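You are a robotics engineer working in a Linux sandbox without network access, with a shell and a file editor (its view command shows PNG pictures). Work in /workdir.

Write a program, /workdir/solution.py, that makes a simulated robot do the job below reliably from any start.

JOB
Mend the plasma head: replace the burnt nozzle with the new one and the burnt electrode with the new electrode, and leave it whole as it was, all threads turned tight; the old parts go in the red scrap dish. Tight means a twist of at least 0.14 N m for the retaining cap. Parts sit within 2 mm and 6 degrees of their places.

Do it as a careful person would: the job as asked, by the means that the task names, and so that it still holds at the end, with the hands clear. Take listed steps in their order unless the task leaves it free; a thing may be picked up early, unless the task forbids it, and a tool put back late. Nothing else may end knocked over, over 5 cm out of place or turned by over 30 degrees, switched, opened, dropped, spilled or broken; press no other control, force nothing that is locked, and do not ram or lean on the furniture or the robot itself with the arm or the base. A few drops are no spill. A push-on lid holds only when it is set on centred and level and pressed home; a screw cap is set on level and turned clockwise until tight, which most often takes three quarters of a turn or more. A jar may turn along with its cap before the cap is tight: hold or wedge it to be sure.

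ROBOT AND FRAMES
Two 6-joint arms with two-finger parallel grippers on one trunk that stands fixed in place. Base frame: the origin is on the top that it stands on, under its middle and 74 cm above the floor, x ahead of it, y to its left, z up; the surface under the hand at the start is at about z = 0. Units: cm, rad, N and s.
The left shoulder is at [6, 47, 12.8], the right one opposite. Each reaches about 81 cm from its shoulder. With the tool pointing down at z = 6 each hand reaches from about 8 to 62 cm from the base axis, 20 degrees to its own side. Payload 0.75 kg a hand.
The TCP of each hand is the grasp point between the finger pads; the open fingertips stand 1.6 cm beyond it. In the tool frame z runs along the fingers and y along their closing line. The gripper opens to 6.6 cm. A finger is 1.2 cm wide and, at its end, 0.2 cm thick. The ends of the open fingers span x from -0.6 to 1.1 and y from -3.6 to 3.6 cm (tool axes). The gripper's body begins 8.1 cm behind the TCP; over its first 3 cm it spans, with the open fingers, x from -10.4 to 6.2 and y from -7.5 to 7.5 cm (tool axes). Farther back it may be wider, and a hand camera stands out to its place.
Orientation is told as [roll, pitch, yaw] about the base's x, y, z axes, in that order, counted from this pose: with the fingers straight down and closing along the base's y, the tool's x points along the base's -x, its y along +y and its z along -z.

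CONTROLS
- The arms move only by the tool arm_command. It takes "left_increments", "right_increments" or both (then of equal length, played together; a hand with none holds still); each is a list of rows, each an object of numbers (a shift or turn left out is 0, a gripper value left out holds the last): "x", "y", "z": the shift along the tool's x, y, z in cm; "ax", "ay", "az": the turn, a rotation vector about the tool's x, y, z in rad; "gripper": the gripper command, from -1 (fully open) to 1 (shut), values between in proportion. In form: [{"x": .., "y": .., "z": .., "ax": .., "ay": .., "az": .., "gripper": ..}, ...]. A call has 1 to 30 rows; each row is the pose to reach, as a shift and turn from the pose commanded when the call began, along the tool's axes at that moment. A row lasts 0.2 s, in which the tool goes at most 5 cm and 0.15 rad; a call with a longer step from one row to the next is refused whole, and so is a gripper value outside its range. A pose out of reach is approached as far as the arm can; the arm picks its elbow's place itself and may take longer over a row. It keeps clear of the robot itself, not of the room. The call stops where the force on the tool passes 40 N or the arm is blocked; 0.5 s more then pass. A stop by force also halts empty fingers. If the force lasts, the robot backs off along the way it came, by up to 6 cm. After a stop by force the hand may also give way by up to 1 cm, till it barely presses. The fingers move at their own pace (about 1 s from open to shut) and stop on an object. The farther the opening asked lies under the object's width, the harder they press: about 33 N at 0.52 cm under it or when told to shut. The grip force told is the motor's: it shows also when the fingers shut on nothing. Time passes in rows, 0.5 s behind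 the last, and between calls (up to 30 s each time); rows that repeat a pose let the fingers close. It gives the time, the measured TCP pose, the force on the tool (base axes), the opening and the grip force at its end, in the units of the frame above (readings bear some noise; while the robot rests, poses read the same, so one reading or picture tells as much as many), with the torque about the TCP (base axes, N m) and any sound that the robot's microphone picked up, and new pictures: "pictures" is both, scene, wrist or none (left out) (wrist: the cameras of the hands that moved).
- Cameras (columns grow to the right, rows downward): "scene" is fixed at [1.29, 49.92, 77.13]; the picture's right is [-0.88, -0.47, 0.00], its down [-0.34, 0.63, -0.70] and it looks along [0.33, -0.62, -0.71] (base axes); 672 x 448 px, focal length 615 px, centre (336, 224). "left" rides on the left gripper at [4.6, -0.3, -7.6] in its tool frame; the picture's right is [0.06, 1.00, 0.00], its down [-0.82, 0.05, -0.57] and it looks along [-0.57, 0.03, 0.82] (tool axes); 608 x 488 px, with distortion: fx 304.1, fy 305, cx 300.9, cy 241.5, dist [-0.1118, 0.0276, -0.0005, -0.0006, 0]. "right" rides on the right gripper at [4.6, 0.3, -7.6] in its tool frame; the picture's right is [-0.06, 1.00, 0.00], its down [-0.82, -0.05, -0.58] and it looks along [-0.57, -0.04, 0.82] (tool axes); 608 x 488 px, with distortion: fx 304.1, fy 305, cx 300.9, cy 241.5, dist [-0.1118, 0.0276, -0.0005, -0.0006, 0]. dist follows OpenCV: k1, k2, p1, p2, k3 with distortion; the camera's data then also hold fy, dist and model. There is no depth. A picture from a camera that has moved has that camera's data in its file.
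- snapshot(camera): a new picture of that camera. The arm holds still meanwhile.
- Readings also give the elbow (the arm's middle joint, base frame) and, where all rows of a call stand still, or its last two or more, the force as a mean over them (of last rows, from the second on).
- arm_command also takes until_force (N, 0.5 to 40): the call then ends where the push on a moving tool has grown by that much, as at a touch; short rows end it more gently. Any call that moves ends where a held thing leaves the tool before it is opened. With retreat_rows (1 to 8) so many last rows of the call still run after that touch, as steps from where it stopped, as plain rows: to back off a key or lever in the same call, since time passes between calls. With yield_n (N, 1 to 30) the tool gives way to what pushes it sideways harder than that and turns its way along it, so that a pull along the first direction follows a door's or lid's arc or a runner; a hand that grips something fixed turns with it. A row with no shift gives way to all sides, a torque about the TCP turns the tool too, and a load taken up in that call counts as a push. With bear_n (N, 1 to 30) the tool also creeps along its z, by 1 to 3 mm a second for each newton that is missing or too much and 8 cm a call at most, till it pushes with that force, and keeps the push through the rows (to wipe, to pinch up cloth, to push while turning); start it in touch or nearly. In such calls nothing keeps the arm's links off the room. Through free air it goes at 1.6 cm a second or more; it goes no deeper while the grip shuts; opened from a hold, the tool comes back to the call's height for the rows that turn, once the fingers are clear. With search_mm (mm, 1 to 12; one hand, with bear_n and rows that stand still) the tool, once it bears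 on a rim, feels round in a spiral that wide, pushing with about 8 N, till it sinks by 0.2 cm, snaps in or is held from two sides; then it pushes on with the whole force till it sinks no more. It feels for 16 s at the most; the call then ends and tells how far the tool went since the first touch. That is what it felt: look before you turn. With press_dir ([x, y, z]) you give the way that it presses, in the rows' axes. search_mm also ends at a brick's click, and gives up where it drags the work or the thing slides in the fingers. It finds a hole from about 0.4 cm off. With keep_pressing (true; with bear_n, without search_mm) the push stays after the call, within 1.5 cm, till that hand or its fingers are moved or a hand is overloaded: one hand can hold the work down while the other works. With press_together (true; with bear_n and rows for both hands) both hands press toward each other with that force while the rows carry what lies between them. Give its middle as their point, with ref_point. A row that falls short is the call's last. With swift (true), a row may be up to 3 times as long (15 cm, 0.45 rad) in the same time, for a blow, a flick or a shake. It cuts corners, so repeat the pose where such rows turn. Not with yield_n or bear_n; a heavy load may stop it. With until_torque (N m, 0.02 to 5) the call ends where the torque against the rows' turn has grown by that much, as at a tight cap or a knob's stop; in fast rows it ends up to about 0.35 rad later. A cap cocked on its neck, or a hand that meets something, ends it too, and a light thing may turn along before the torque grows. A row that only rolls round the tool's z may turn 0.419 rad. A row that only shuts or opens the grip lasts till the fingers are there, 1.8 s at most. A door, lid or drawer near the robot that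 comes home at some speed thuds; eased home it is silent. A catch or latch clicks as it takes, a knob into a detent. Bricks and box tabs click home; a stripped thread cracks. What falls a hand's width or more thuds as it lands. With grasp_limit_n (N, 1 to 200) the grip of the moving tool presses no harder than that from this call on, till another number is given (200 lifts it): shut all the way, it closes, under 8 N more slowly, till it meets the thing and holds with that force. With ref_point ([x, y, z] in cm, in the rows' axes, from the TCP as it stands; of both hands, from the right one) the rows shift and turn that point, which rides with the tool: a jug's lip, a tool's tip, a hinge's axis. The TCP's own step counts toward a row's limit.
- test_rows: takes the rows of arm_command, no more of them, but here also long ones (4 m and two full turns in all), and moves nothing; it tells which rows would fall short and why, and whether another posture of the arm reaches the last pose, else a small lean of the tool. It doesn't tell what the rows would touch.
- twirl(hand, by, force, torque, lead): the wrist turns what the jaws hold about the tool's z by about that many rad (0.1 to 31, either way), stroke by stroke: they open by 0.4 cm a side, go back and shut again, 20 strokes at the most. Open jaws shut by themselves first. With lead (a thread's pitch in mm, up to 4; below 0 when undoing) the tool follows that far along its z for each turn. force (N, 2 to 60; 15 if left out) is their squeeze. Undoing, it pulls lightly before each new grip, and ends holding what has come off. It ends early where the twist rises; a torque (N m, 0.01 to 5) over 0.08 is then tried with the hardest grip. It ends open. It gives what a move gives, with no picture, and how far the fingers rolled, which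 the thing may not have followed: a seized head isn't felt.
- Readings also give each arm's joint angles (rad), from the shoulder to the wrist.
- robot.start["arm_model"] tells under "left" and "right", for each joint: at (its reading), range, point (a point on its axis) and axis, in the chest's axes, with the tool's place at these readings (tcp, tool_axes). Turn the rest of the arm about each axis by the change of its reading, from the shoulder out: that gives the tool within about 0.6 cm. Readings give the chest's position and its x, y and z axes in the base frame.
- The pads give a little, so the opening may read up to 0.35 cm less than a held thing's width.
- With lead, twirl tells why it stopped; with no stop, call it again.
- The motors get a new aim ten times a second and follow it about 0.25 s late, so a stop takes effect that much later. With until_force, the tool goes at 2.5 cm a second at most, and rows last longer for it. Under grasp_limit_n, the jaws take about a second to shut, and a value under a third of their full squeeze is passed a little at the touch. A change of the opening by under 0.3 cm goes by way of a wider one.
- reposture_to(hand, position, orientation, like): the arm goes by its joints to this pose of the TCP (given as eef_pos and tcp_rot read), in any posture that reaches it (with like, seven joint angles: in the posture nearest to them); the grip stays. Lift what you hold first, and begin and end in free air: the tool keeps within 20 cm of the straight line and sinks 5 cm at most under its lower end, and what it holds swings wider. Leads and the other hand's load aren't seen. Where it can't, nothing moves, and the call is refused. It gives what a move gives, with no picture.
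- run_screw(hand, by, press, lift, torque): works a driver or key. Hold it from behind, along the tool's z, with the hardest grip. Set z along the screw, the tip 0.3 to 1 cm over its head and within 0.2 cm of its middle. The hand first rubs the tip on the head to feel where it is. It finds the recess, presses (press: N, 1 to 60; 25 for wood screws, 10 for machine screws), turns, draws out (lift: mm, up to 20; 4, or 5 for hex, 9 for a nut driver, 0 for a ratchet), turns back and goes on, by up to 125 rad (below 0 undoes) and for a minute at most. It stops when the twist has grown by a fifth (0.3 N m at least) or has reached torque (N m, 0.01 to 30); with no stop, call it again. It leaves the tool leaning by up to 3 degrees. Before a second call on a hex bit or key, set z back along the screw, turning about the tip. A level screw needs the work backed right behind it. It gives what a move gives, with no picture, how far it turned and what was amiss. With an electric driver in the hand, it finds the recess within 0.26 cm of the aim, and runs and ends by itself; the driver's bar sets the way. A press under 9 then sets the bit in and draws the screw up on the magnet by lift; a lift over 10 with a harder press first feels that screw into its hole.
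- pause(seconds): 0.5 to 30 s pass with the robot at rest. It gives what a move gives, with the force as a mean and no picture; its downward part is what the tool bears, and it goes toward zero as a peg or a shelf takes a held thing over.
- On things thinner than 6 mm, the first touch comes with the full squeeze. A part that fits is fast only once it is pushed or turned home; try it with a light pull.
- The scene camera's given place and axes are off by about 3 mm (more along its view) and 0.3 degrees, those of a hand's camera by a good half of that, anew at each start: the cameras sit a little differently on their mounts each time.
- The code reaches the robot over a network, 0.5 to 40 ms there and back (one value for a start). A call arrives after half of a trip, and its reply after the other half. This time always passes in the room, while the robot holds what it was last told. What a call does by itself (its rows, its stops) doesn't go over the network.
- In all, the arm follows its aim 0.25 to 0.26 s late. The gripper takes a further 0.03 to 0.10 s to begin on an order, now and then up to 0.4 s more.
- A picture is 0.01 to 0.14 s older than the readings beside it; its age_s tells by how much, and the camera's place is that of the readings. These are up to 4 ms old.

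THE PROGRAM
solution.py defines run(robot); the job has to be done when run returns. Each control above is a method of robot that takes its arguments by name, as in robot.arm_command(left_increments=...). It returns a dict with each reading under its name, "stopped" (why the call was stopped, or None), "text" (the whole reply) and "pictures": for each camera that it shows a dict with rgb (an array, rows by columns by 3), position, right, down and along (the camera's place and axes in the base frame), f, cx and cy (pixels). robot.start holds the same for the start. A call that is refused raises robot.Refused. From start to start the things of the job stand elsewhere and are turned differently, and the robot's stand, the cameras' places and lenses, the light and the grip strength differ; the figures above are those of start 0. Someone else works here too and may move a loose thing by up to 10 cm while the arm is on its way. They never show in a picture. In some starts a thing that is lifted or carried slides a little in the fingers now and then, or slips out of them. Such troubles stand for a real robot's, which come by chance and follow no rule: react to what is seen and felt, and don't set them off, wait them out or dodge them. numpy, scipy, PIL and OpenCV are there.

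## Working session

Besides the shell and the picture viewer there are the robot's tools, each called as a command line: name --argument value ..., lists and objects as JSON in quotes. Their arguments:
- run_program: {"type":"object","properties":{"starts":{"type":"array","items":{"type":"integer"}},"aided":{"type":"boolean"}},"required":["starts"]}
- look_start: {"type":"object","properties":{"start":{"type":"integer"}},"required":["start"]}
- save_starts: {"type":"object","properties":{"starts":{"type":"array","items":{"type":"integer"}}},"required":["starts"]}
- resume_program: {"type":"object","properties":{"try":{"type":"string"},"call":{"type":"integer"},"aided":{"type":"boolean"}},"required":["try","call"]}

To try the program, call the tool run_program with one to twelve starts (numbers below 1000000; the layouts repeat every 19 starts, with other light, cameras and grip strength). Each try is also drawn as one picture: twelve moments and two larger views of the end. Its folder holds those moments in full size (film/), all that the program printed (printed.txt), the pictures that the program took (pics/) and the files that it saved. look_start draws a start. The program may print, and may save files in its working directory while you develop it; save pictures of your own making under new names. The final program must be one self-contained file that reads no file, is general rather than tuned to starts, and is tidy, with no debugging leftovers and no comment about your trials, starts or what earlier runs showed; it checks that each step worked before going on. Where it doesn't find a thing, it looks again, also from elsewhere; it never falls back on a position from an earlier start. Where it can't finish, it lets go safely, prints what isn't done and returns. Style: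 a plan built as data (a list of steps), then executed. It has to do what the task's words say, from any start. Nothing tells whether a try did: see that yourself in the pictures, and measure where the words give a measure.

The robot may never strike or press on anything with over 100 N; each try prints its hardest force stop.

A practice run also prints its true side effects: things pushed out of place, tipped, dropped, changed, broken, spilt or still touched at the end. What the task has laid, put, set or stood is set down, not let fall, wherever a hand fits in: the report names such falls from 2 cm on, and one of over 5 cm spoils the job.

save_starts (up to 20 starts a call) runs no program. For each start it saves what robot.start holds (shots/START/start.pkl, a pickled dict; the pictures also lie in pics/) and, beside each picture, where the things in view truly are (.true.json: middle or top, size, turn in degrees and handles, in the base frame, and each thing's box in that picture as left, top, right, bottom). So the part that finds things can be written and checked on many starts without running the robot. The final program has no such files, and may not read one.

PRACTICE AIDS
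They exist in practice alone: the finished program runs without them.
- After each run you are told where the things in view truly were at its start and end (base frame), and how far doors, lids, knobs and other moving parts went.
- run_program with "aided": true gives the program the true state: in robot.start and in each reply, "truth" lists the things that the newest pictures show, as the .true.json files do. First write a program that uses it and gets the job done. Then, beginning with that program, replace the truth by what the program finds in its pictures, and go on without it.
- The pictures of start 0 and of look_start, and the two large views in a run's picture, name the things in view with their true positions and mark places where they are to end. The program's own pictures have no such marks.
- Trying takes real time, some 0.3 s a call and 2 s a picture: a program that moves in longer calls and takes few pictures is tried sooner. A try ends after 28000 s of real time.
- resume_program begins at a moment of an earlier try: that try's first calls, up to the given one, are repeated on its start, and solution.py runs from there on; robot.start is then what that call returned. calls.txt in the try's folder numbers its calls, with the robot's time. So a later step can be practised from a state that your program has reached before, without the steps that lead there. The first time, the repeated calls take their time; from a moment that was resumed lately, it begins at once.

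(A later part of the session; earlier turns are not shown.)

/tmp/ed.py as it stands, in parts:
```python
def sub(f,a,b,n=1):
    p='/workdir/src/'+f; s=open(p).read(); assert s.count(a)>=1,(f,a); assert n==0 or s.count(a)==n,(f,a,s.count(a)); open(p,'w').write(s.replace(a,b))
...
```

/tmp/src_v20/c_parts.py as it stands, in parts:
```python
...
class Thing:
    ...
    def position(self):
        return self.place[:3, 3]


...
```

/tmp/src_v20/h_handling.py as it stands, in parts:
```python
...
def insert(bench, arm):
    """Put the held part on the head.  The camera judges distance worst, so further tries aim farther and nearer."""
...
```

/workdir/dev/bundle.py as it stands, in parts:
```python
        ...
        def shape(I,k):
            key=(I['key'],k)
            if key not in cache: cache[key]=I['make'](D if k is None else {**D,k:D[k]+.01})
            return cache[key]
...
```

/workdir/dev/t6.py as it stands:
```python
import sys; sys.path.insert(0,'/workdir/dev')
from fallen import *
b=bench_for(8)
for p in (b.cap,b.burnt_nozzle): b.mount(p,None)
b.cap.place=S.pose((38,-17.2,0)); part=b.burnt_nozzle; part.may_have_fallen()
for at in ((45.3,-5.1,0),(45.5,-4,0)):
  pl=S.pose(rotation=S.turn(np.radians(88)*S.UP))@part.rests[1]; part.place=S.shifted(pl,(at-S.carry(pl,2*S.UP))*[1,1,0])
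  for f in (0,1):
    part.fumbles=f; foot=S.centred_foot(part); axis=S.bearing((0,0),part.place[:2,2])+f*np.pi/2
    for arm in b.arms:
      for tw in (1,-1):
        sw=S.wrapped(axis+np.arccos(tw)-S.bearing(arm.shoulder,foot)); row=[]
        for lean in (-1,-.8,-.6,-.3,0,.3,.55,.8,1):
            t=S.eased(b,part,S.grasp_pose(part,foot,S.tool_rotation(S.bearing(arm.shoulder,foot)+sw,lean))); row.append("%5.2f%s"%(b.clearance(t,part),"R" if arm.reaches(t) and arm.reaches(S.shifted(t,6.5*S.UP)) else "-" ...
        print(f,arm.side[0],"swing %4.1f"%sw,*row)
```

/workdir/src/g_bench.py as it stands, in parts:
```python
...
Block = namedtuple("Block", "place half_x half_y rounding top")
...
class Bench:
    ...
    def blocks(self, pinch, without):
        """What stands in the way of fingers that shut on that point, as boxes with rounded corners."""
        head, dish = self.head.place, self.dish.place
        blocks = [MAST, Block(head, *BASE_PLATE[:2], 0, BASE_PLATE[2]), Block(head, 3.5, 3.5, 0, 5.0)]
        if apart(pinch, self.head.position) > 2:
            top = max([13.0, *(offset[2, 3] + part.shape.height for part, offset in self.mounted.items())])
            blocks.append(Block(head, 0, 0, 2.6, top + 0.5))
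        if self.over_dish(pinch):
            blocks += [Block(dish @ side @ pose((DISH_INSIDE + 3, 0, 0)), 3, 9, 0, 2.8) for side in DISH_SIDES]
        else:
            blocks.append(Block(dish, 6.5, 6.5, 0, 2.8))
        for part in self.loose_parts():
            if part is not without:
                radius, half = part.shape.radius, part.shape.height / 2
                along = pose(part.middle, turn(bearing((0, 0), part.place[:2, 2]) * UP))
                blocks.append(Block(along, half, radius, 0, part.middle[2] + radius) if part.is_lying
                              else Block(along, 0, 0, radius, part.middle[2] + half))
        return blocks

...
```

```bash
cd /workdir && cat src/h_handling.py src/j_plan.py
```

```text
# ------------------------------------------------------------------------------------------ handling

HOVER = 6.5
UP_ON_HEAD = 9.0
LEAST_FRICTION = 4.0
LEANS = np.arange(0, 0.85, 0.1)
SWINGS = 0.35 * np.arange(-6, 7)
Carry = namedtuple("Carry", "cost arm taking leaving")


def grasp_pose(part, foot, rotation, pinch=PINCH):
    return pose(foot + part.pinch * UP - rotation @ pinch, rotation)


def erect_over(arm, foot):
    """The tool pose that has the held part upright with its foot at that point."""
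    place = arm.tool @ arm.grip
    return shifted(turned_about(arm.tool, turn_onto(place[:3, 2], UP), place[:3, 3]), foot - place[:3, 3])


def eased(bench, part, tool):
    """For a part that lies near something, the grasp moved aside as far as the open fingers allow."""
    if not part.is_lying or bench.clearance(tool, part) > 0.3:
        return tool
    shifts = product((0, 0.3, -0.3) if part.hold.endwise else (0,), (0, 0.3, -0.3, 0.55, -0.55, 0.8, -0.8))
    options = [shifted(tool, tool[:3, :2] @ shift * [1, 1, 0]) for shift in shifts]
    return max(options, key=lambda option: min(bench.clearance(option, part), 0.1))


def best_turn(bench, arm, part, foot, lean, swings=SWINGS, roll=0.0):
    """The cost and the rotation of the handiest way to have the fingers at a part there with that lean."""
    options = []
    rise = part.stops[0] - foot[2] if foot[2] > UP_ON_HEAD else HOVER
    for swing in swings:
        centred = grasp_pose(part, foot, tool_rotation(bearing(arm.shoulder, foot) + swing, lean, roll))
        tool = eased(bench, part, centred)
        room = bench.clearance(tool, part)
        if room > 0:
            room -= apart(tool[:3, 3], centred[:3, 3])
            cost = 0.15 * abs(swing) + 2 * abs(roll) + 0.3 * max(0, 2.5 - room) + 2 * max(0, 0.5 - room)
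            options.append((cost, swing, tool))
    for cost, _, tool in sorted(options, key=lambda option: option[:2]):
        high = shifted(tool, rise * UP)
        if arm.reaches(high) and arm.reaches(tool):
            return cost + (0 if arm.reaches(high, least_bend=0.8) else 0.25), tool[:3, :3]
    return None


def plan_carry(bench, part, target):
    """The arm and the tool rotations that take a part from where it is to rest on a point, or None."""
    holder = bench.holder(part)
    if holder:
        leaving = leaving_turn(bench, holder, part, target, np.arctan2(-holder.grip[0, 2], -holder.grip[2, 2]))
        return leaving and Carry(leaving[0], holder, None, leaving[1])
    if part.is_lying:
        plans = plans_off_its_side(bench, part, target) if target[2] < UP_ON_HEAD else ()
        return min(plans, key=lambda plan: plan.cost, default=None)
    best = None
    for lean in LEANS:
        for arm in sorted(bench.arms, key=lambda arm: apart(arm.shoulder, target)):
            if best and best.cost <= lean:
                return best
            leaving = best_turn(bench, arm, part, target, lean)
            taking = leaving and best_turn(bench, arm, part, centred_foot(part), lean)
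            if taking and (best is None or lean + taking[0] + leaving[0] < best.cost):
                best = Carry(lean + taking[0] + leaving[0], arm, taking[1], leaving[1])
    return best


def plans_off_its_side(bench, part, target):
    """The ways to carry a part that lies.  Rolled about the part, the hand gets a finger in closer to a wall."""
    foot, axis = centred_foot(part), bearing((0, 0), part.place[:2, 2]) + part.hold.endwise * np.pi / 2
    rolls = np.array([0] if part.hold.endwise else [0, 1, -1]) * min(0.3 * part.shape.radius, 0.45)
    for arm, tip_way, lean in product(bench.arms, (1, -1), (0, 0.3, -0.3, 0.55, part.righting[0])):
        swing = wrapped(axis + np.arccos(tip_way) - bearing(arm.shoulder, foot))
        takings = filter(None, (best_turn(bench, arm, part, foot, lean, [swing], roll) for roll in rolls))
        taking = min(takings, key=lambda option: option[0], default=None)
        leaving = taking and leaving_turn(bench, arm, part, target, lean + tip_way * (np.pi / 2 + part.droop))
        if leaving:
            yield Carry(abs(lean) + taking[0] + leaving[0], arm, taking[1], leaving[1])


def leaving_turn(bench, arm, part, target, lean):
    """The cost and the rotation to leave a part that would be upright at that lean of the tool.  If it cannot
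    be stood, it is laid; and if it is still needed, in such a way that it can be taken and stood from there."""
    if target[2] > UP_ON_HEAD:
        return best_turn(bench, arm, part, target, lean)
    foot, tip_way, swings = target + (part.shape.radius - part.pinch) * UP, np.sign(lean), SWINGS
    if part.hold.endwise:
        return best_turn(bench, arm, part, foot, 0.0)
    if part.hold is part.holds[0] and -0.5 < lean < (0.9 if part.is_burnt else 1.15):
        return best_turn(bench, arm, part, target, min(lean, part.righting[1]))
    if not part.is_burnt:
        swings = [wrapped(swing + np.arccos(tip_way)) for swing in (0.7, -0.7, 1.4, -1.4, 2.1, -2.1)
                  if best_turn(bench, arm, part, foot, part.righting[0] - 0.1, [swing])]
    laying = best_turn(bench, arm, part, foot, lean - tip_way * (np.pi / 2 + part.droop), swings)
    return laying and (laying[0] + 3, laying[1])


def look_at_head(bench, arm):
    """Take a picture of the whole head, from which the arm also takes its bearings."""
    bench.make_way(arm)
    arm.stand_off(bench.head.position, 0.2)
    return bench.see_head(arm, rough=True)


def approach(bench, arm, part, rotation):
    """Bring the open hand over a part and look.  Tells whether the part is still about as it was."""
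    expected = part.place
    if not arm.levelled:
        look_at_head(bench, arm)
    bench.make_way(arm)
    rise = max(part.stops[0] - part.position[2], 5) if part in bench.mounted else HOVER
    arm.travel(arm.within_reach(grasp_pose(part, centred_foot(part) + rise * UP, rotation)), opening_for(part))
    sight(bench, arm, part, rough=True)
    return apart(part.position, expected[:3, 3]) < 2 and np.linalg.norm((part.place - expected)[:3, 2]) < 0.15


def pick_up(bench, part, target):
    """Get a part into a hand in such a way that it can be left at the target, which is given as a function.
    Gives the plan for that, or None if there is no such way."""
    for _ in range(4):
        plan = plan_carry(bench, part, target())
        if plan is None or plan.arm.held is part:
            return plan
        if approach(bench, plan.arm, part, plan.taking):
            close_in(bench, plan.arm, part, plan.taking)
            grasp(plan.arm, part)
            lift(bench, plan.arm)
            return plan
    raise Trouble(f"the {part.name} does not stay in one place")


def fetch(bench, part, target):
    """Pick a part up for a target, first setting it aside if it has to be stood up or is too far off."""
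    for _ in range(4):
        plan = pick_up(bench, part, target)
        if plan:
            return plan
        set_aside(bench, part)
    raise Trouble(f"the {part.name} cannot be carried there from where it is")


def centred_foot(part):
    """Where the part's foot would be if it stood upright under its pinch."""
    return carry(part.place, part.pinch * UP) - part.pinch * UP


def sight(bench, arm, part, rough=False):
    if part not in bench.mounted:
        bench.see_loose(arm, part, rough)
    else:
        bench.see_mounted(arm, part, bench.see_head(arm, rough))


def close_in(bench, arm, part, rotation):
    """Bring the open fingers down round a part, looking just over its top and again beside it."""
    def goal():
        return eased(bench, part, grasp_pose(part, centred_foot(part), rotation))
    over = shifted(goal(), (part.shape.height - part.pinch + 1.0) * UP)
    arm.settle(arm.within_reach(over), sideways=0.25, height=0.4)
    sight(bench, arm, part)
    arm.settle(shifted(goal(), 0.5 * UP), sideways=0.12, height=0.25)
    sight(bench, arm, part)
    arm.settle(goal())


def shut_on(arm, part):
    arm.shut(part.squeeze)
    if not part.hold.width - 0.45 < arm.opening < max(part.hold.width + 0.25, 2 * part.shape.radius * part.is_lying):
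        raise Fumbled(part, "is not between the fingers as it should be")


def grasp(arm, part):
    """Shut the fingers, which centres the part between them and turns it flat against them."""
    shut_on(arm, part)
    grip = inverse(arm.tool) @ part.place
    pinch, flat = carry(grip, part.pinch * UP), [0, 1, 0] if part.hold.endwise else [1, 0, 1]
    grip = turned_about(grip, turn_onto(grip[:3, 2], grip[:3, 2] * flat), pinch)
    arm.held, arm.grip = part, shifted(grip, (0, -pinch[1], 0))


def lift(bench, arm):
    """Try the held part with a light pull, and draw it straight up until it is clear.  A nozzle goes higher,
    so that a swirl ring wedged in it comes loose at the electrode's tip and slides back."""
    part, low = arm.held, arm.tool
    arm.move(shifted(low, 1.2 * UP), step=CREEP, free=False)
    if arm.tool[2, 3] < low[2, 3] + 0.35:
        arm.move(low, free=False)
        arm.release(opening_for(part))
        raise Stuck(f"the {part.name} does not come free")
    path = [shifted(low, (part.stops[0] - part.position[2] if part in bench.mounted else 3.0) * UP)]
    if part in bench.mounted and part in bench.nozzles:
        path.append(arm.within_reach(shifted(path[0], 2 * UP)))
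    bench.mount(part, None)
    arm.move(*path, step=0.5, free=False)


def resting_on(arm, rotation, point):
    """The tool pose with that rotation that has the held part's lowest edge just on a point."""
    place = pose(rotation=rotation) @ arm.grip
    x, y, _ = carry(place, arm.held.pinch * UP)
    return pose(point - (x, y, carry(place, rings(arm.held.shape.corners))[:, 2].min()), rotation)


def bring(arm, rotation, point):
    arm.travel(arm.within_reach(resting_on(arm, rotation, point)))


def set_down(arm, rotation, point):
    """Lower the held part until it is borne, which shows as the hand staying behind or being pushed up; let go."""
    part = arm.held
    arm.settle(resting_on(arm, rotation, point + 0.9 * UP), sideways=0.3, height=0.2)
    above, friction = arm.tool, None
    for depth in np.arange(0.5, 3.3, 0.3):
        arm.move(shifted(above, -depth * UP), step=CREEP, free=False)
        friction = friction or max(arm.upthrust, LEAST_FRICTION)
        if arm.tool[2, 3] > above[2, 3] - depth + 0.3 or arm.upthrust > friction + 5:
            break
    part.place = resting_on(arm, rotation, point) @ arm.grip
    if not part.is_lying:
        part.place = pose(part.position)
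    let_go(arm, part)
    part.was_dropped, part.fumbles = False, 0


def let_go(arm, part):
    arm.release(opening_for(part))
    arm.move(arm.within_reach(shifted(arm.tool, (part.shape.height - part.pinch + 2) * UP)), free=False)


def set_aside(bench, part):
    """Leave a part on a free spot of the bench."""
    plans = ((spot, plan_carry(bench, part, spot)) for spot in bench.free_spots()[:50])
    costs = [(plan.cost + 0.02 * apart(spot, bench.head.position), spot)
             for spot, plan in islice(filter(lambda option: option[1], plans), 30 if part.is_lying else 10)]
    spot = min(costs, key=lambda option: option[0])[1] if costs else None
    plan = pick_up(bench, part, lambda: spot) if costs else None
    if plan is None:
        if part in bench.loose_parts():
            raise Fumbled(part, "cannot be got at")
        raise Trouble(f"there is no way to set the {part.name} aside")
    arm = plan.arm
    bring(arm, plan.leaving, spot + 3 * UP)
    set_down(arm, plan.leaving, spot)
    arm.stand_off(spot, -0.1)
    bench.see_loose(arm, part, rough=True)


def watch(bench, arm, bias):
    """Where the held part's foot is from the head's, less the bias, and how the part tilts."""
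    if not bench.see_held(arm, bench.see_head(arm)):
        raise Trouble(f"the {arm.held.name} cannot be made out in the fingers")
    return arm.held.position - bench.head.position - bias, tilt_of(arm.held.place)


def line_up(bench, arm, bias, height, sideways):
    for _ in range(5):
        arm.settle(erect_over(arm, bench.head.position + bias + height * UP), arm.grip[:3, 3], sideways, height=0.2)
        offset, tilt = watch(bench, arm, bias)
        if np.hypot(*offset[:2]) < sideways + 0.03 and tilt < 0.04:
            return


def push_home(bench, arm, bias):
    """Feed the held part down the head's axis.  Tells whether it went all the way."""
    for height in arm.held.pushes:
        for _ in range(2):
            arm.move(erect_over(arm, bench.head.position + bias + height * UP), step=CREEP, free=False)
            offset, tilt = watch(bench, arm, bias)
            if offset[2] < height + 0.28 or tilt > 0.12:
                break
        if offset[2] > height + 0.28 or tilt > 0.12:
            return False
    return True


def insert(bench, arm):
    """Put the held part on the head.  The camera judges distance worst, so further tries aim farther and nearer."""
    part = arm.held
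    bench.see_held(arm, bench.see_head(arm, rough=True))
    for height in part.stops[:-1]:
        line_up(bench, arm, np.zeros(3), height, 0.15)
    for bias in np.outer((0, 0.12, -0.12, 0, 0.25, -0.25), unit(-arm.tool[:3, 0] * [1, 1, 0])):
        line_up(bench, arm, bias, part.stops[-1], 0.06)
        if push_home(bench, arm, bias):
            bench.seat(part)
            let_go(arm, part)
            return
        arm.move(shifted(arm.tool, (part.stops[-1] - part.position[2]) * UP), step=0.5, free=False)
        watch(bench, arm, bias)
    raise Trouble(f"the {part.name} does not go in")


# ---------------------------------------------------------------------------------------------- steps

def survey(bench):
    bench.make_way()
    for arm in bench.arms:
        arm.calibrate_camera(arm.look())
    bench.locate(bench.head, bench.dish, bench.new_nozzle, bench.new_electrode)


def unscrew_cap(bench):
    wrench = Wrench(bench)
    if wrench.risen < 0.5:
        wrench.undo(THREAD_ANGLE)
    wrench.leave()
    if wrench.risen < 0.5:
        raise Trouble("the cap has not risen on its thread")


def set_cap_aside(bench):
    if bench.cap not in bench.loose_parts():
        set_aside(bench, bench.cap)


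def dish_spot(bench, part, beyond):
    """So far beyond the dish's middle as seen from the arm, unless another part is there."""
    middle = bench.dish.position + DISH_FLOOR * UP
    towards = bearing(bench.nearest_arm(middle).shoulder, middle)
    spots = [middle + beyond * heading(towards), *(middle + 2.8 * heading(towards + swing) for swing in range(6))]
    others = [other.middle for other in bench.loose_parts() if other is not part]
    return max(spots, key=lambda spot: min([3.5, *(apart(spot, other) for other in others)]))


def scrap(bench, part, beyond):
    """Set a burnt part down in the dish.  One that has dropped into it is taken up and set down as well."""
    def spot():
        return dish_spot(bench, part, beyond)
    if bench.is_in_dish(part) and part.fumbles > 4:
        print(f"The {part.name} has dropped into the dish, where the fingers do not fit round it.")
    elif part.was_dropped or not bench.is_in_dish(part):
        plan = fetch(bench, part, spot)
        arm = plan.arm
        bring(arm, plan.leaving, spot() + 11 * UP)
        bench.see_loose(arm, bench.dish, rough=True)
        bring(arm, plan.leaving, spot() + 4 * UP)
        bench.see_loose(arm, bench.dish)
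        set_down(arm, plan.leaving, spot())
        bench.see_loose(arm, part)
    if not bench.is_in_dish(part):
        raise Trouble(f"the {part.name} is not in the dish")


def fit_part(bench, part):
    if not bench.is_seated(part):
        plan = fetch(bench, part, lambda: bench.head.position + part.seat * UP)
        arm, short_of = plan.arm, 6 * plan.leaving[:, 2] * [1, 1, 0]
        bring(arm, plan.leaving, bench.head.position + (part.stops[0] + 1.0) * UP - short_of)
        insert(bench, arm)
        if not bench.see_mounted(arm, part, bench.see_head(arm)):
            raise Missing(part)
    if not bench.is_seated(part):
        raise Trouble(f"the {part.name} does not sit right")


def tighten_cap(bench):
    wrench = Wrench(bench)
    wrench.tighten()
    wrench.leave()
    if wrench.risen > 0.3:
        raise Stuck("the cap has stuck before the end of its thread")


def clear_hands(bench):
    bench.make_way()


# ------------------------------------------------------------------------------- setting things right

def find_again(bench, thing):
    """Look for a thing that has been moved or has fallen.  A part last near the head is first looked for on it."""
    if thing not in bench.parts or thing.place is None:
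        return bench.locate(thing)
    last = thing.place
    if apart(thing.position, bench.head.position) < 8:
        arm = bench.nearest_arm(bench.head.position)
        bench.seat(thing)
        if bench.see_mounted(arm, thing, look_at_head(bench, arm), maybe_cocked=thing.is_hollow):
            return None
        bench.mount(thing, None)
    thing.place = last
    return bench.trace(thing)


def turn_cap_back(bench):
    wrench = Wrench(bench)
    wrench.undo(3.5)
    wrench.leave()


def recover(bench, trouble):
    """Get the hands clear; then find what went missing, ease a stuck cap, or set down what is held, to take it
    afresh."""
    for arm in bench.arms:
        arm.withdraw()
    if isinstance(trouble, (Fumbled, Blocked)):
        for part in bench.loose_parts():
            part.fumbles += part.is_lying
    if isinstance(trouble, Missing):
        find_again(bench, trouble.thing)
    elif isinstance(trouble, Stuck) and bench.cap in bench.mounted:
        turn_cap_back(bench)
    else:
        for arm in bench.arms:
            if arm.held:
                set_aside(bench, arm.held)


def give_up(bench):
    for _ in range(3):
        with suppress(Trouble):
            recover(bench, None)
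            return clear_hands(bench)


# ----------------------------------------------------------------------------------------------- plan

TRIES, BUMPS = 9, 3
Step = namedtuple("Step", "what action arguments", defaults=((),))


def make_plan(bench):
    """Each action checks its own result, and raises Trouble if that is not as it should be."""
    return [
        Step("find the head, the dish and the new parts", survey),
        Step("unscrew the cap", unscrew_cap),
        Step("set the cap aside", set_cap_aside),
        Step("put the burnt nozzle in the dish", scrap, (bench.burnt_nozzle, 2.8)),
        Step("put the burnt electrode in the dish", scrap, (bench.burnt_electrode, -1.5)),
        Step("put the new electrode in", fit_part, (bench.new_electrode,)),
        Step("put the new nozzle on", fit_part, (bench.new_nozzle,)),
        Step("put the cap on", fit_part, (bench.cap,)),
        Step("screw the cap tight", tighten_cap),
        Step("take the hands away", clear_hands),
    ]


def carry_out(bench, step):
    """Tells whether the step was done, at once or after setting right what went wrong."""
    troubles = []
    while len(troubles) < TRIES and sum(isinstance(trouble, Blocked) for trouble in troubles) < BUMPS:
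        try:
            if troubles:
                recover(bench, troubles[-1])
            step.action(bench, *step.arguments)
            return True
        except Trouble as trouble:
            print(f"Trying to {step.what}: {trouble}.")
            troubles.append(trouble)
    return False


def run(robot):
    bench = Bench(robot)
    plan = make_plan(bench)
    for index, step in enumerate(plan):
        if not carry_out(bench, step):
            give_up(bench)
            print("Not done:", "; ".join(later.what for later in plan[index:]) + ".")
            return
    print("The head is mended.")
```

```bash
cd /workdir && python3 - <<'E'
import sys; sys.path.insert(0,'/tmp')
from ed import *
sub('src/g_bench.py','''            top = max([13.0, *(offset[2, 3] + part.shape.height for part, offset in self.mounted.items())])
            blocks.append(Block(head, 0, 0, 2.6, top + 0.5))
''','''            blocks += [Block(head, 0, 0, 2.6, 10.4), Block(head, 0, 0, 2.0, 11.6), Block(head, 0, 0, 1.5, 13.2)]
            blocks += [Block(head, 0, 0, part.shape.radius + 0.2, part.position[2] + part.shape.height + 0.4)
                       for part in self.mounted]
''')
E
dev/build.sh final && python3 dev/t6.py; cat dev/fallen.py | head -50
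```

```text
1870 solution.py
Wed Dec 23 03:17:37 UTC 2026
0 l swing  2.5 -5.60- -5.62R -4.73R -1.54- -1.21- -0.92- -3.13- -3.55- -4.03-
0 l swing -0.7 -4.78- -4.60- -4.57- -0.36- -1.63- -1.68- -3.13R -4.24R -4.31R
0 r swing  0.7 -5.60- -5.62- -4.73- -1.54- -1.21- -0.92R -3.13R -3.55R -4.03-
0 r swing -2.4 -4.78- -4.60R -4.57R -0.36R -1.63R -1.68- -3.13- -4.24- -4.31-
1 l swing -2.3 -1.38R -1.32R -1.42R -1.37- -1.03- -0.95- -3.16- -5.59- -7.59-
1 l swing  0.9 -10.78- -7.79- -4.75- -0.39- -0.22- -0.96- -1.49- -1.28R -1.54R
1 r swing  2.3 -1.38R -1.32R -1.42R -1.37R -1.03- -0.95- -3.16- -5.59- -7.59-
1 r swing -0.9 -10.78- -7.79- -4.75- -0.39- -0.22R -0.96R -1.49R -1.28R -1.54R
0 l swing  2.4 -5.80- -5.82R -4.73R -1.52- -1.23- -1.56- -3.13- -3.75- -4.03-
0 l swing -0.7 -4.82- -4.80- -4.73- -0.91- -0.95- -1.30- -3.13R -4.44R -4.51R
0 r swing  0.7 -5.80- -5.82- -4.73- -1.52- -1.23- -1.56R -3.13R -3.75R -4.03-
0 r swing -2.4 -4.82- -4.80R -4.73R -0.91R -0.95- -1.30- -3.13- -4.44- -4.51-
1 l swing -2.3 -1.27R -1.23R -1.20R -1.27- -0.89- -0.95- -3.16- -5.59- -7.59-
1 l swing  0.9 -10.78- -7.79- -4.75- -0.39- -0.55- -1.38- -1.24R -1.15R -1.37R
1 r swing  2.3 -1.27R -1.23R -1.20R -1.27R -0.89- -0.95- -3.16- -5.59- -7.59-
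1 r swing -0.9 -10.78- -7.79- -4.75- -0.39- -0.55- -1.38R -1.24R -1.15R -1.37R
import sys; sys.path.insert(0,'/workdir/dev')
from L import *
import time, collections
class Fake:
    class Refused(Exception): pass
    def __init__(s,n):
        r=Run(sorted(glob.glob(f'/workdir/runs/01[2-4]_start{n}'))[-1].split('/')[-1]); s.start=r.start
        k=[k for k in r.snaps if r.log[k-1][1]['camera']=='scene'][0]; s.T={}
        for j in r.snaps[:12][::-1]: s.T.update(r.truth(j))
        s.pic=dict(r.start['pictures']['scene']); s.pic['rgb']=cv2.imread(r.files[r.snaps.index(k)])[...,::-1]
    def snapshot(s,camera): return {'pictures':{'scene':s.pic}}
def bench_for(n):
    f=Fake(n); b=S.Bench(f); T=f.T
    at=lambda k: S.pose(np.array(T[k]['centre'])*[1,1,0],S.turn(np.radians(T[k].get('yaw',0))*S.UP))
    b.put_head(at('plasma head')); b.dish.place=at('red scrap dish')
    for p in (b.new_nozzle,b.new_electrode):
        if p.name in T: p.place=at(p.name)
    for a in b.arms:
        a.stats=[]
        def send(aims,opening=None,a=a,**k):
            ang=a.angles; prev=a.aim
            for aim in aims:
                new=a._solve(aim,ang,False)
                if new is None: raise S.Trouble('ik')
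                a.stats.append(np.r_[new,np.abs(new-ang).max()]); ang=new
            a.angles=ang; a.aim=aims[-1]
        def lead(path,a=a,old=a._lead):
            try: return old(path)
            except S.Trouble:
                ang=a.angles
                for i,t in enumerate(path):
                    new=a._solve(t,ang)
                    if new is None: print('   ik fail at',i,len(path),t[:3,3],'last joints',ang,'goal',path[-1][:3,3],a.reaches(path[-1])); break
                    ang=new
                raise
        a._lead=lead
        a._send=send; a.aim_is_exact=True
    return b
if __name__=='__main__':
    rng=np.random.default_rng(0); tally=collections.Counter(); worst=[]
    for n in map(int,sys.argv[1:]):
        b=bench_for(n); spots=b.free_spots()
        for k in range(12):
            part=[b.new_electrode,b.new_nozzle,b.cap][k%3]; keep=part.place; b.mount(part,None)
            p=b.head.position+S.heading(rng.uniform(0,6.28))*rng.uniform(10,18)
            if p[0]>42 or S.apart(p,b.dish.position)<11: continue
            part.may_have_fallen(); part.place=S.shifted(part.rests[rng.integers(1,25)],p); part.place=S.shifted(part.place,(p-part.middle)*[1,1,0])
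            story=[]; dbg=[]; t=time.time()
            for hop in range(3):
                plans=((spot,S.plan_carry(b,part,spot)) for spot in spots)Traceback (most recent call last):
  File "<stdin>", line 3, in <module>
  File "/tmp/ed.py", line 2, in sub
    p='/workdir/src/'+f; s=open(p).read(); assert s.count(a)>=1,(f,a); assert n==0 or s.count(a)==n,(f,a,s.count(a)); open(p,'w').write(s.replace(a,b))
                           ~~~~^^^
FileNotFoundError: [Errno 2] No such file or directory: '/workdir/src/src/g_bench.py'
```

```bash
cd /workdir && python3 - <<'E'
import sys; sys.path.insert(0,'/tmp')
from ed import *
sub('g_bench.py','''            top = max([13.0, *(offset[2, 3] + part.shape.height for part, offset in self.mounted.items())])
            blocks.append(Block(head, 0, 0, 2.6, top + 0.5))
''','''            blocks += [Block(head, 0, 0, 2.6, 10.4), Block(head, 0, 0, 2.0, 11.6), Block(head, 0, 0, 1.5, 13.2)]
            blocks += [Block(head, 0, 0, part.shape.radius + 0.2, part.position[2] + part.shape.height + 0.4)
                       for part in self.mounted]
''')
E
dev/build.sh final && python3 dev/t6.py; cat src/f_arm.py src/i_turning.py
```

```text
1871 solution.py
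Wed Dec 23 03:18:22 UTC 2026
0 l swing  2.5 -5.60- -5.62R -4.73R -0.94- -0.61- -0.92- -3.13- -3.55- -4.03-
0 l swing -0.7 -4.78- -4.60- -4.57- -0.36- -0.95- -1.08- -3.13R -4.24R -4.31R
0 r swing  0.7 -5.60- -5.62- -4.73- -0.94- -0.61- -0.92R -3.13R -3.55R -4.03-
0 r swing -2.4 -4.78- -4.60R -4.57R -0.36R -0.95R -1.08- -3.13- -4.24- -4.31-
1 l swing -2.3 -1.38R -1.32R -1.10R -0.84-  0.22- -0.95- -3.16- -5.59- -7.59-
1 l swing  0.9 -10.78- -7.79- -4.75- -0.39- -0.22- -0.73- -1.49- -1.14R -1.54R
1 r swing  2.3 -1.38R -1.32R -1.10R -0.84R  0.22- -0.95- -3.16- -5.59- -7.59-
1 r swing -0.9 -10.78- -7.79- -4.75- -0.39- -0.22R -0.73R -1.49R -1.14R -1.54R
0 l swing  2.4 -5.80- -5.82R -4.73R -0.36- -0.63- -0.92- -3.13- -3.75- -4.03-
0 l swing -0.7 -4.82- -4.80- -4.73- -0.36- -0.35- -0.92- -3.13R -4.44R -4.51R
0 r swing  0.7 -5.80- -5.82- -4.73- -0.36- -0.63- -0.92R -3.13R -3.75R -4.03-
0 r swing -2.4 -4.82- -4.80R -4.73R -0.36R -0.35- -0.92- -3.13- -4.44- -4.51-
1 l swing -2.3 -1.27R -1.11R -1.06R -0.59-  0.21- -0.95- -3.16- -5.59- -7.59-
1 l swing  0.9 -10.78- -7.79- -4.75- -0.39- -0.55- -1.30- -1.24R -1.02R -1.37R
1 r swing  2.3 -1.27R -1.11R -1.06R -0.59R  0.21- -0.95- -3.16- -5.59- -7.59-
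1 r swing -0.9 -10.78- -7.79- -4.75- -0.39- -0.55- -1.30R -1.24R -1.02R -1.37R
# ---------------------------------------------------------------------------------------------- arms

PINCH = np.array([0.35, 0.0, 1.3])
WIDE_OPEN = 6.6
TRAVEL_HEIGHT = 22.0
FAST, SLOW, CREEP = 3.5, 1.0, 0.25
STRAIGHT_ELBOW, ELBOW_BEND = 0.2, np.array([0, -0.16, 0.3, 0, -0.14, 0])
# How far a joint's command has to lie beyond it before it moves, backwards and forwards.  For the shoulder, which
# bears the arm, this grows with each cm that the wrist is out.
JOINT_LAG = np.array([[-2.5, 0, -13, -2, -4.5, -3], [2.5, 7, 0, 2, 2.5, 3]]) / 1000
LAG_PER_CM = np.array([[0, -0.93, 0, 0, 0, 0], [0, -0.24, 0, 0, 0, 0]]) / 1000


class Trouble(Exception):
    """A step did not work out."""


class Stuck(Trouble):
    """A part does not move as it should."""


class Blocked(Trouble):
    """An arm has run into something."""


class Missing(Trouble):
    """A thing is not where it was thought to be."""

    def __init__(self, thing, how="is not where it was"):
        super().__init__(f"the {thing.name} {how}")
        self.thing = thing


class Fumbled(Missing):
    """The fingers do not get round a part."""


class Arm:
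    """One arm with its hand and camera.  Its poses are the true ones as far as they are known: the skew and the
    lift, found by looking at the upright head, make up for what the readings get wrong."""

    def __init__(self, robot, side):
        self.robot, self.side = robot, side
        start = robot.start
        model = start["arm_model"][side]
        chest = pose(start["chest position"], squared(np.transpose(start["chest axes"])))
        self.joints = [index for index, (low, high) in enumerate(model["range"]) if high > low]
        self.zero = np.array(model["at"])[self.joints]
        self.range = np.array(model["range"])[self.joints]
        self.range[2, 0] = STRAIGHT_ELBOW + 0.02
        self.points = carry(chest, np.array(model["point"])[self.joints])
        self.axes = unit(np.array(model["axis"])[self.joints]) @ chest[:3, :3].T
        self.tip = chest @ pose(model["tcp"], squared(np.transpose(model["tool_axes"])))
        self.shoulder = self.points[1]
        self.skew, self.lift, self.levelled = np.eye(3), 0.0, False
        self.learnt_lag = np.zeros((2, 6))
        self.held = self.grip = None
        self.aim, self.aim_is_exact = self._take(start), False
        view = View(start["pictures"][side])
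        self.mount, self.mount_merit = inverse(self.aim) @ view.camera, 0.0
        self.calibrate_camera(view)

    # Kinematics

    def _chain(self, angles, true):
        rotation, shift, axes, points = np.eye(3), np.zeros(3), [], []
        for axis, point, change in zip(self.axes, self.points, angles - self.zero):
            axes.append(rotation @ axis)
            points.append(rotation @ point + shift)
            wrist, step = rotation, turn(axis * change)
            rotation, shift = rotation @ step, shift + rotation @ (point - step @ point)
        tool = pose(shift, rotation) @ self.tip
        slopes = np.vstack([np.cross(axes, tool[:3, 3] - points).T, np.transpose(axes)])
        if true:
            tool = pose(tool[:3, 3] + self.lift * UP, wrist @ self.skew @ wrist.T @ tool[:3, :3])
        return tool, slopes, wrist

    def _solve(self, goal, angles, true=True):
        for _ in range(40):
            tool, slopes, _ = self._chain(angles, true)
            error = np.r_[goal[:3, 3] - tool[:3, 3], turn_of(goal[:3, :3] @ tool[:3, :3].T)]
            if np.abs(error * [1, 1, 1, 20, 20, 20]).max() < 2e-3:
                return angles
            step = np.linalg.lstsq(slopes, error, rcond=1e-5)[0]
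            angles = np.clip(angles + step / max(1, np.abs(step).max() / 0.4), *self.range.T)
        return None

    def reaches(self, goal, least_bend=0.5):
        """Whether the arm reaches a pose with its elbow and wrist well bent."""
        wrist = goal[:3, 3] - 20 * goal[:3, 2]
        if not 20 < np.linalg.norm(wrist - self.shoulder) < 62:
            return False
        swing = (bearing(self.shoulder, wrist) - bearing(self.shoulder, self.points[4])) * self.axes[0, 2]
        angles = self._solve(goal, np.array([self.zero[0] + swing, 0.2, 1.4, 0.0, 1.4, 0.0]))
        return (angles is not None and angles[2] > least_bend and 0.4 < angles[4] < 2.1
                and abs(angles[3]) < 1.3 and abs(angles[5]) < 2.8)

    @property
    def tool(self):
        return self._chain(self.angles, True)[0]

    def true_up(self, rotation, lift):
        """Take in that the tool is truly turned by so much more, and so much higher, than was thought."""
        wrist = self._chain(self.angles, False)[2]
        self.skew = wrist.T @ rotation @ wrist @ self.skew
        self.lift += lift
        self.levelled = True

    # Readings

    def _take(self, reply):
        def reading(name):
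            return np.array(reply[f"{self.side}_{name}"], float)
        read = pose(reading("eef_pos"), Rotation.from_euler("xyz", reading("tcp_rot")).as_matrix() @ TOOL_DOWN)
        told = reading("joint angles")[self.joints]
        solved = self._solve(read, told, true=False)
        self.angles = told if solved is None else solved
        self.opening = float(reading("gripper_width"))
        self.upthrust = float(reading("wrist_force")[2])
        return read

    def look(self):
        view = View(self.robot.snapshot(camera=self.side)["pictures"][self.side])
        view.camera = self.tool @ self.mount
        return view

    def fingers(self):
        return fingers_shape(self.opening), self.tool

    def calibrate_camera(self, view):
        """Find the camera's place on the hand from where the open fingers show."""
        shape, tool = self.fingers()
        found = fit(shape, tool, [(view, ())], view.camera[:3, 3], [0.2] * 3 + [0.002] * 3, span=16)
        if found.merit > self.mount_merit:
            self.mount, self.mount_merit = inverse(found.place) @ view.camera, found.merit

    # Moves

    def _send(self, aims, opening=None, **options):
        """Command a list of poses, as the readings count them.  Tells why the arm stopped short, if it did."""
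        for first in range(0, len(aims), 30):
            rows = []
            for aim in aims[first:first + 30]:
                step = inverse(self.aim) @ aim
                numbers = np.r_[step[:3, 3], turn_of(step[:3, :3])].round(5)
                rows.append(dict(zip(("x", "y", "z", "ax", "ay", "az"), numbers.tolist())))
                if opening is not None:
                    rows[-1]["gripper"] = 1 - 2 * opening / WIDE_OPEN
            try:
                reply = self.robot.arm_command(**{f"{self.side}_increments": rows}, **options)
            except self.robot.Refused as refusal:
                raise Trouble(f"the {self.side} arm refused a move: {refusal}") from refusal
            read, stopped = self._take(reply), reply["stopped"]
            self.aim = read if stopped else aim
            self.aim_is_exact &= not stopped
            if self.held and (self.opening < 0.4 * self.held.hold.width or "left the tool" in (stopped or "")):
                self._lose(aims[:first + 30])
            if stopped:
                return stopped
        return None

    def _lose(self, aims):
        """The held part is gone.  It left about five rows before the arm came to rest."""
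        part, reached = self.held, np.argmin([np.linalg.norm((aim - self.tool)[:3, 3]) for aim in aims])
        part.place, part.was_dropped, part.fumbles = aims[max(reached - 5, 0)] @ self.grip, True, 0
        self.held = self.grip = None
        raise Missing(part, "has slipped out of the fingers")

    def _lead(self, path):
        """The commands that take the tool along a path, each joint's running ahead by its lag; with the joints'
        last angles and the ways they last went."""
        angles = anchor = self.angles
        way, aims = np.zeros(6), [self.aim]
        for tool in path:
            last, angles = angles, self._solve(tool, angles)
            if angles is None and tool is not path[-1]:
                angles = self._solve(self.within_reach(tool), last)
            if angles is None:
                raise Trouble(f"the {self.side} arm cannot reach that far")
            going = np.abs(angles - anchor) > 0.0006
            way, anchor = np.where(going, np.sign(angles - anchor), way), np.where(going, angles, anchor)
            aims += stepped(aims[-1], self._command(angles, way), 4.8, 0.145)
        return aims[1:], angles, way

    def _command(self, angles, way=0):
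        """The command that brings the joints to these angles from the given sides, or with none rests them there."""
        tool = self._chain(angles, False)[0]
        back, forth = JOINT_LAG + LAG_PER_CM * apart(carry(tool, -20 * UP), self.shoulder) + self.learnt_lag
        return self._chain(angles + (back + forth) / 2 + way * (forth - back) / 2, False)[0]

    def _fix_aim(self):
        """Rows count from the last command, which is not told at the start or after a stop: give a known one.
        This also bends an arm that is stretched straight."""
        angles = self.angles + ELBOW_BEND * (self.angles[2] < STRAIGHT_ELBOW + 0.08)
        aim = self._command(angles)
        with suppress(self.robot.Refused):
            self._take(self.robot.reposture_to(
                hand=self.side, position=aim[:3, 3].tolist(), like=np.insert(angles, 2, 0.0).tolist(),
                orientation=Rotation.from_matrix(aim[:3, :3] @ TOOL_DOWN).as_euler("xyz").tolist()))
            self.aim, self.aim_is_exact = aim, True

    def move(self, *goals, step=SLOW, free=True, opening=None):
        """Go along straight lines, so many cm a row.  Slow moves in free air teach the lags."""
        if free and not self.aim_is_exact:
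            self._fix_aim()
        start, path = self.tool, []
        for goal in goals:
            leg = stepped(start, goal, step, 0.03 * step)
            if len(leg) > 2 and step > SLOW:
                leg[-1:] = [between(leg[-2], goal, share) for share in (0.6, 0.9, 1)]
            path += leg
            start = goal
        aims, angles, way = self._lead(path)
        stopped = self._send(aims, opening)
        if stopped:
            raise Blocked(f"the {self.side} arm was stopped: {stopped}")
        if free and step <= SLOW:
            self.learnt_lag += 0.2 * (angles - self.angles) * np.array([way < 0, way > 0])
            self.learnt_lag = np.clip(self.learnt_lag, -0.008, 0.008)

    def settle(self, goal, point=PINCH, sideways=0.07, height=0.15):
        """Move in free air until that point of the tool is where it is asked to be."""
        for _ in range(4):
            self.move(goal)
            error = carry(self.tool, point) - carry(goal, point)
            if np.hypot(error[0], error[1]) < sideways and abs(error[2]) < height:
                break

    def within_reach(self, tool, least_bend=0.5):
        """The same place with the least lean away from the shoulder, or else turn, that lets the arm reach it."""
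        towards = bearing(self.shoulder, tool[:3, 3])
        sideways, easy = np.cross(heading(towards), UP), pose(tool[:3, 3], tool_rotation(towards, 0.6))
        options = [turned_about(tool, lean * sideways, carry(tool, PINCH)) for lean in np.arange(0, 0.8, 0.05)]
        return next((option for option in options + stepped(tool, easy, 1, 0.1)
                     if self.reaches(option, least_bend)), tool)

    def travel(self, goal, opening=None):
        """Go to a pose, over the top of everything unless it is near.  A wide turn goes by the wrist's middle."""
        start = self.tool
        angle = angle_between(start, goal)
        if apart(goal[:3, 3], start[:3, 3]) > 4 or angle > 0.7:
            stations = [self.within_reach(raised(end, TRAVEL_HEIGHT)) for end in (start, goal)]
        else:
            stations = [self.within_reach(raised(goal, start[2, 3]))] if goal[2, 3] < start[2, 3] - 1 else []
        if angle > 1.0:
            halfway = between(*stations, 0.5)[:3, 3]
            stations.insert(1, self.within_reach(pose(halfway, tool_rotation(bearing(self.shoulder, halfway), 0)), 0.9))
        self.move(*stations, goal, step=FAST, opening=opening)

    def stand_off(self, point, lean):
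        """Go to where the camera has a wide view of that point of the bench."""
        towards = bearing(self.shoulder, point)
        place = point * [1, 1, 0] - max(4.0, apart(self.shoulder, point) - 57) * heading(towards) + 23 * UP
        self.travel(self.within_reach(pose(place, tool_rotation(towards, lean))), None if self.held else WIDE_OPEN)

    def go_home(self):
        outward = np.sign(self.shoulder[1])
        home = pose(self.shoulder * [1, 1, 0] + [26, -2 * outward, 26], tool_rotation(-0.4 * outward, 0))
        if apart(home[:3, 3], self.tool[:3, 3]) > 3:
            self.travel(home, None if self.held else WIDE_OPEN)

    def withdraw(self):
        """Draw the hand gently up from whatever it is at.  Only a held part comes along."""
        if self.tool[2, 3] < TRAVEL_HEIGHT:
            if not self.held:
                self.release(self.opening + 2)
            self.move(self.within_reach(shifted(self.tool, 4 * UP)), free=False)

    def shut(self, squeeze):
        self._send([self._command(self.angles)] * 5, 0.0, grasp_limit_n=squeeze)

    def release(self, opening):
        self.held = self.grip = None
        self._send([self._command(self.angles)] * 3, min(opening, WIDE_OPEN))

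    def spin(self, angle, step, sink, **options):
        """Roll the hand about its own axis, clockwise as seen from the wrist, while it sinks by so much."""
        aims = [self.aim @ pose(share * sink * UP, turn(share * angle * UP)) for share in shares(angle, step)]
        return self._send(aims, **options)

    def orbit(self, centre, angle, step, sink, **options):
        """Swing the hand about an upright axis, anticlockwise as seen from above, while it sinks by so much."""
        path = [shifted(turned_about(self.tool, share * angle * UP, centre), -share * sink * UP)
                for share in shares(angle, step)]
        return self._send(self._lead(path)[0], **options)


# ------------------------------------------------------------------------------------ turning the cap

TURNING_PINCH = np.array([0.08, 0.0, 1.3])
# The tool's lean and how far it may swing to either side: upright where the arm reaches that far.
STROKES = ((0.0, 2.6), (0.15, 1.0), (0.3, 0.9), (0.45, 0.8))
THREAD_ANGLE = 19.9
# The hand sinks faster than the cap does on its thread, which keeps the head pressed to the bench.
SINK_PER_RAD = 0.07
UNDOING_TWIST, TIGHTENING_TWIST, PROVING_TWIST = 0.3, 0.25, 0.2


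class Wrench:
    """A hand round the cap, turning it stroke by stroke.  Swings count anticlockwise as seen from above."""

    def __init__(self, bench):
        self.bench, self.cap = bench, bench.cap
        self.arm = arm = bench.nearest_arm(bench.head.position)
        if not approach(bench, arm, self.cap, tool_rotation(bearing(arm.shoulder, bench.head.position), 0)):
            raise Trouble("the head has been moved")
        for self.lean, self.reach in STROKES:
            if arm.reaches(self.pose_at(min(self.reach, 1.0)), least_bend=0.3):
                break
        else:
            raise Trouble("the head is too far away to turn its cap")
        arm.settle(arm.within_reach(shifted(self.pose_at(0), 2.5 * UP)), sideways=0.25, height=0.4)
        sight(bench, arm, self.cap)
        arm.settle(self.pose_at(0), sideways=0.2, height=0.3)

    def pose_at(self, swing):
        rotation = tool_rotation(bearing(self.arm.shoulder, self.bench.head.position) + swing, self.lean)
        return grasp_pose(self.cap, centred_foot(self.cap), rotation, TURNING_PINCH)

    @property
    def swing(self):
        return turn_of(self.arm.tool[:3, :3] @ self.pose_at(0)[:3, :3].T)[2]

    def swing_to(self, swing, step=0.4, sink=0.0, **options):
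        """Tells why the hand stopped short, if it did."""
        if self.lean == 0:
            return self.arm.spin(self.swing - swing, step, sink, **options)
        return self.arm.orbit(self.bench.head.position, swing - self.swing, min(step, 0.1), sink, **options)

    def take_hold(self, swing):
        self.swing_to(swing)
        sight(self.bench, self.arm, self.cap)
        self.arm.settle(self.pose_at(self.swing))
        shut_on(self.arm, self.cap)

    @property
    def risen(self):
        """How far up its thread the cap was last seen, from 0 to 1."""
        return (self.bench.mounted[self.cap][2, 3] - CAP_SCREWED_HOME) / (self.cap.seat - CAP_SCREWED_HOME)

    def undo(self, angle):
        """Turn the cap back by that angle, in equal strokes.  Near the top of its thread it is not forced."""
        for _ in range(int(np.ceil(angle / (2 * self.reach))) + 4):
            reach = min(angle / np.ceil(angle / (2 * self.reach) - 0.05) / 2, self.reach)
            self.take_hold(-reach)
            start = self.swing
            stopped = self.swing_to(reach, 0.3, until_torque=UNDOING_TWIST)
            angle -= self.swing - start
            self.arm.release(WIDE_OPEN)
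            if angle < 0.4 or (stopped and self.risen > 0.6):
                return
        raise Trouble("the cap does not turn back")

    def meets_twist(self, reach, step, twist):
        """Make one stroke clockwise.  Tells whether the cap held against that twist."""
        self.take_hold(reach)
        stopped = self.swing_to(-reach, step, 2 * reach * SINK_PER_RAD, until_torque=twist)
        self.arm.release(WIDE_OPEN)
        return "torque" in (stopped or "")

    def tighten(self):
        for _ in range(int(np.ceil(1.6 * THREAD_ANGLE / (2 * self.reach)))):
            if self.meets_twist(self.reach, 0.18, TIGHTENING_TWIST) and self.meets_twist(0.4, 0.06, PROVING_TWIST):
                return
        raise Trouble("the cap does not come tight")

    def leave(self):
        """Take the hand off and look."""
        self.swing_to(0.0)
        self.arm.move(self.arm.within_reach(shifted(self.arm.tool, 4 * UP)), free=False)
        if not self.bench.see_mounted(self.arm, self.cap, self.bench.see_head(self.arm)):
            raise Missing(self.cap)
```

```bash
cd /workdir && cp solution.py /tmp/final_v21.py && rm -rf /tmp/src_v21 && cp -r src /tmp/src_v21 && awk 'length>120' solution.py | wc -l; python3 -m pyflakes solution.py 2>&1 | head; python3 dev/nearhead.py 0 0 3 8 11 2>&1 | tail -20
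```

```text
0
python3.13: No module named pyflakes
Traceback (most recent call last):
  File "/workdir/dev/nearhead.py", line 5, in <module>
    b=bench_for(n); spots=b.free_spots()
  File "/workdir/dev/fallen.py", line 13, in bench_for
    f=Fake(n); b=S.Bench(f); T=f.T
  File "/workdir/dev/fallen.py", line 7, in __init__
    r=Run(sorted(glob.glob(f'/workdir/runs/01[2-4]_start{n}'))[-1].split('/')[-1]); s.start=r.start
          ~~~~~~~~~~~~~~~~~~~~~~~~~~~~~~~~~~~~~~~~~~~~~~~~~~~~^^^^
IndexError: list index out of range
```

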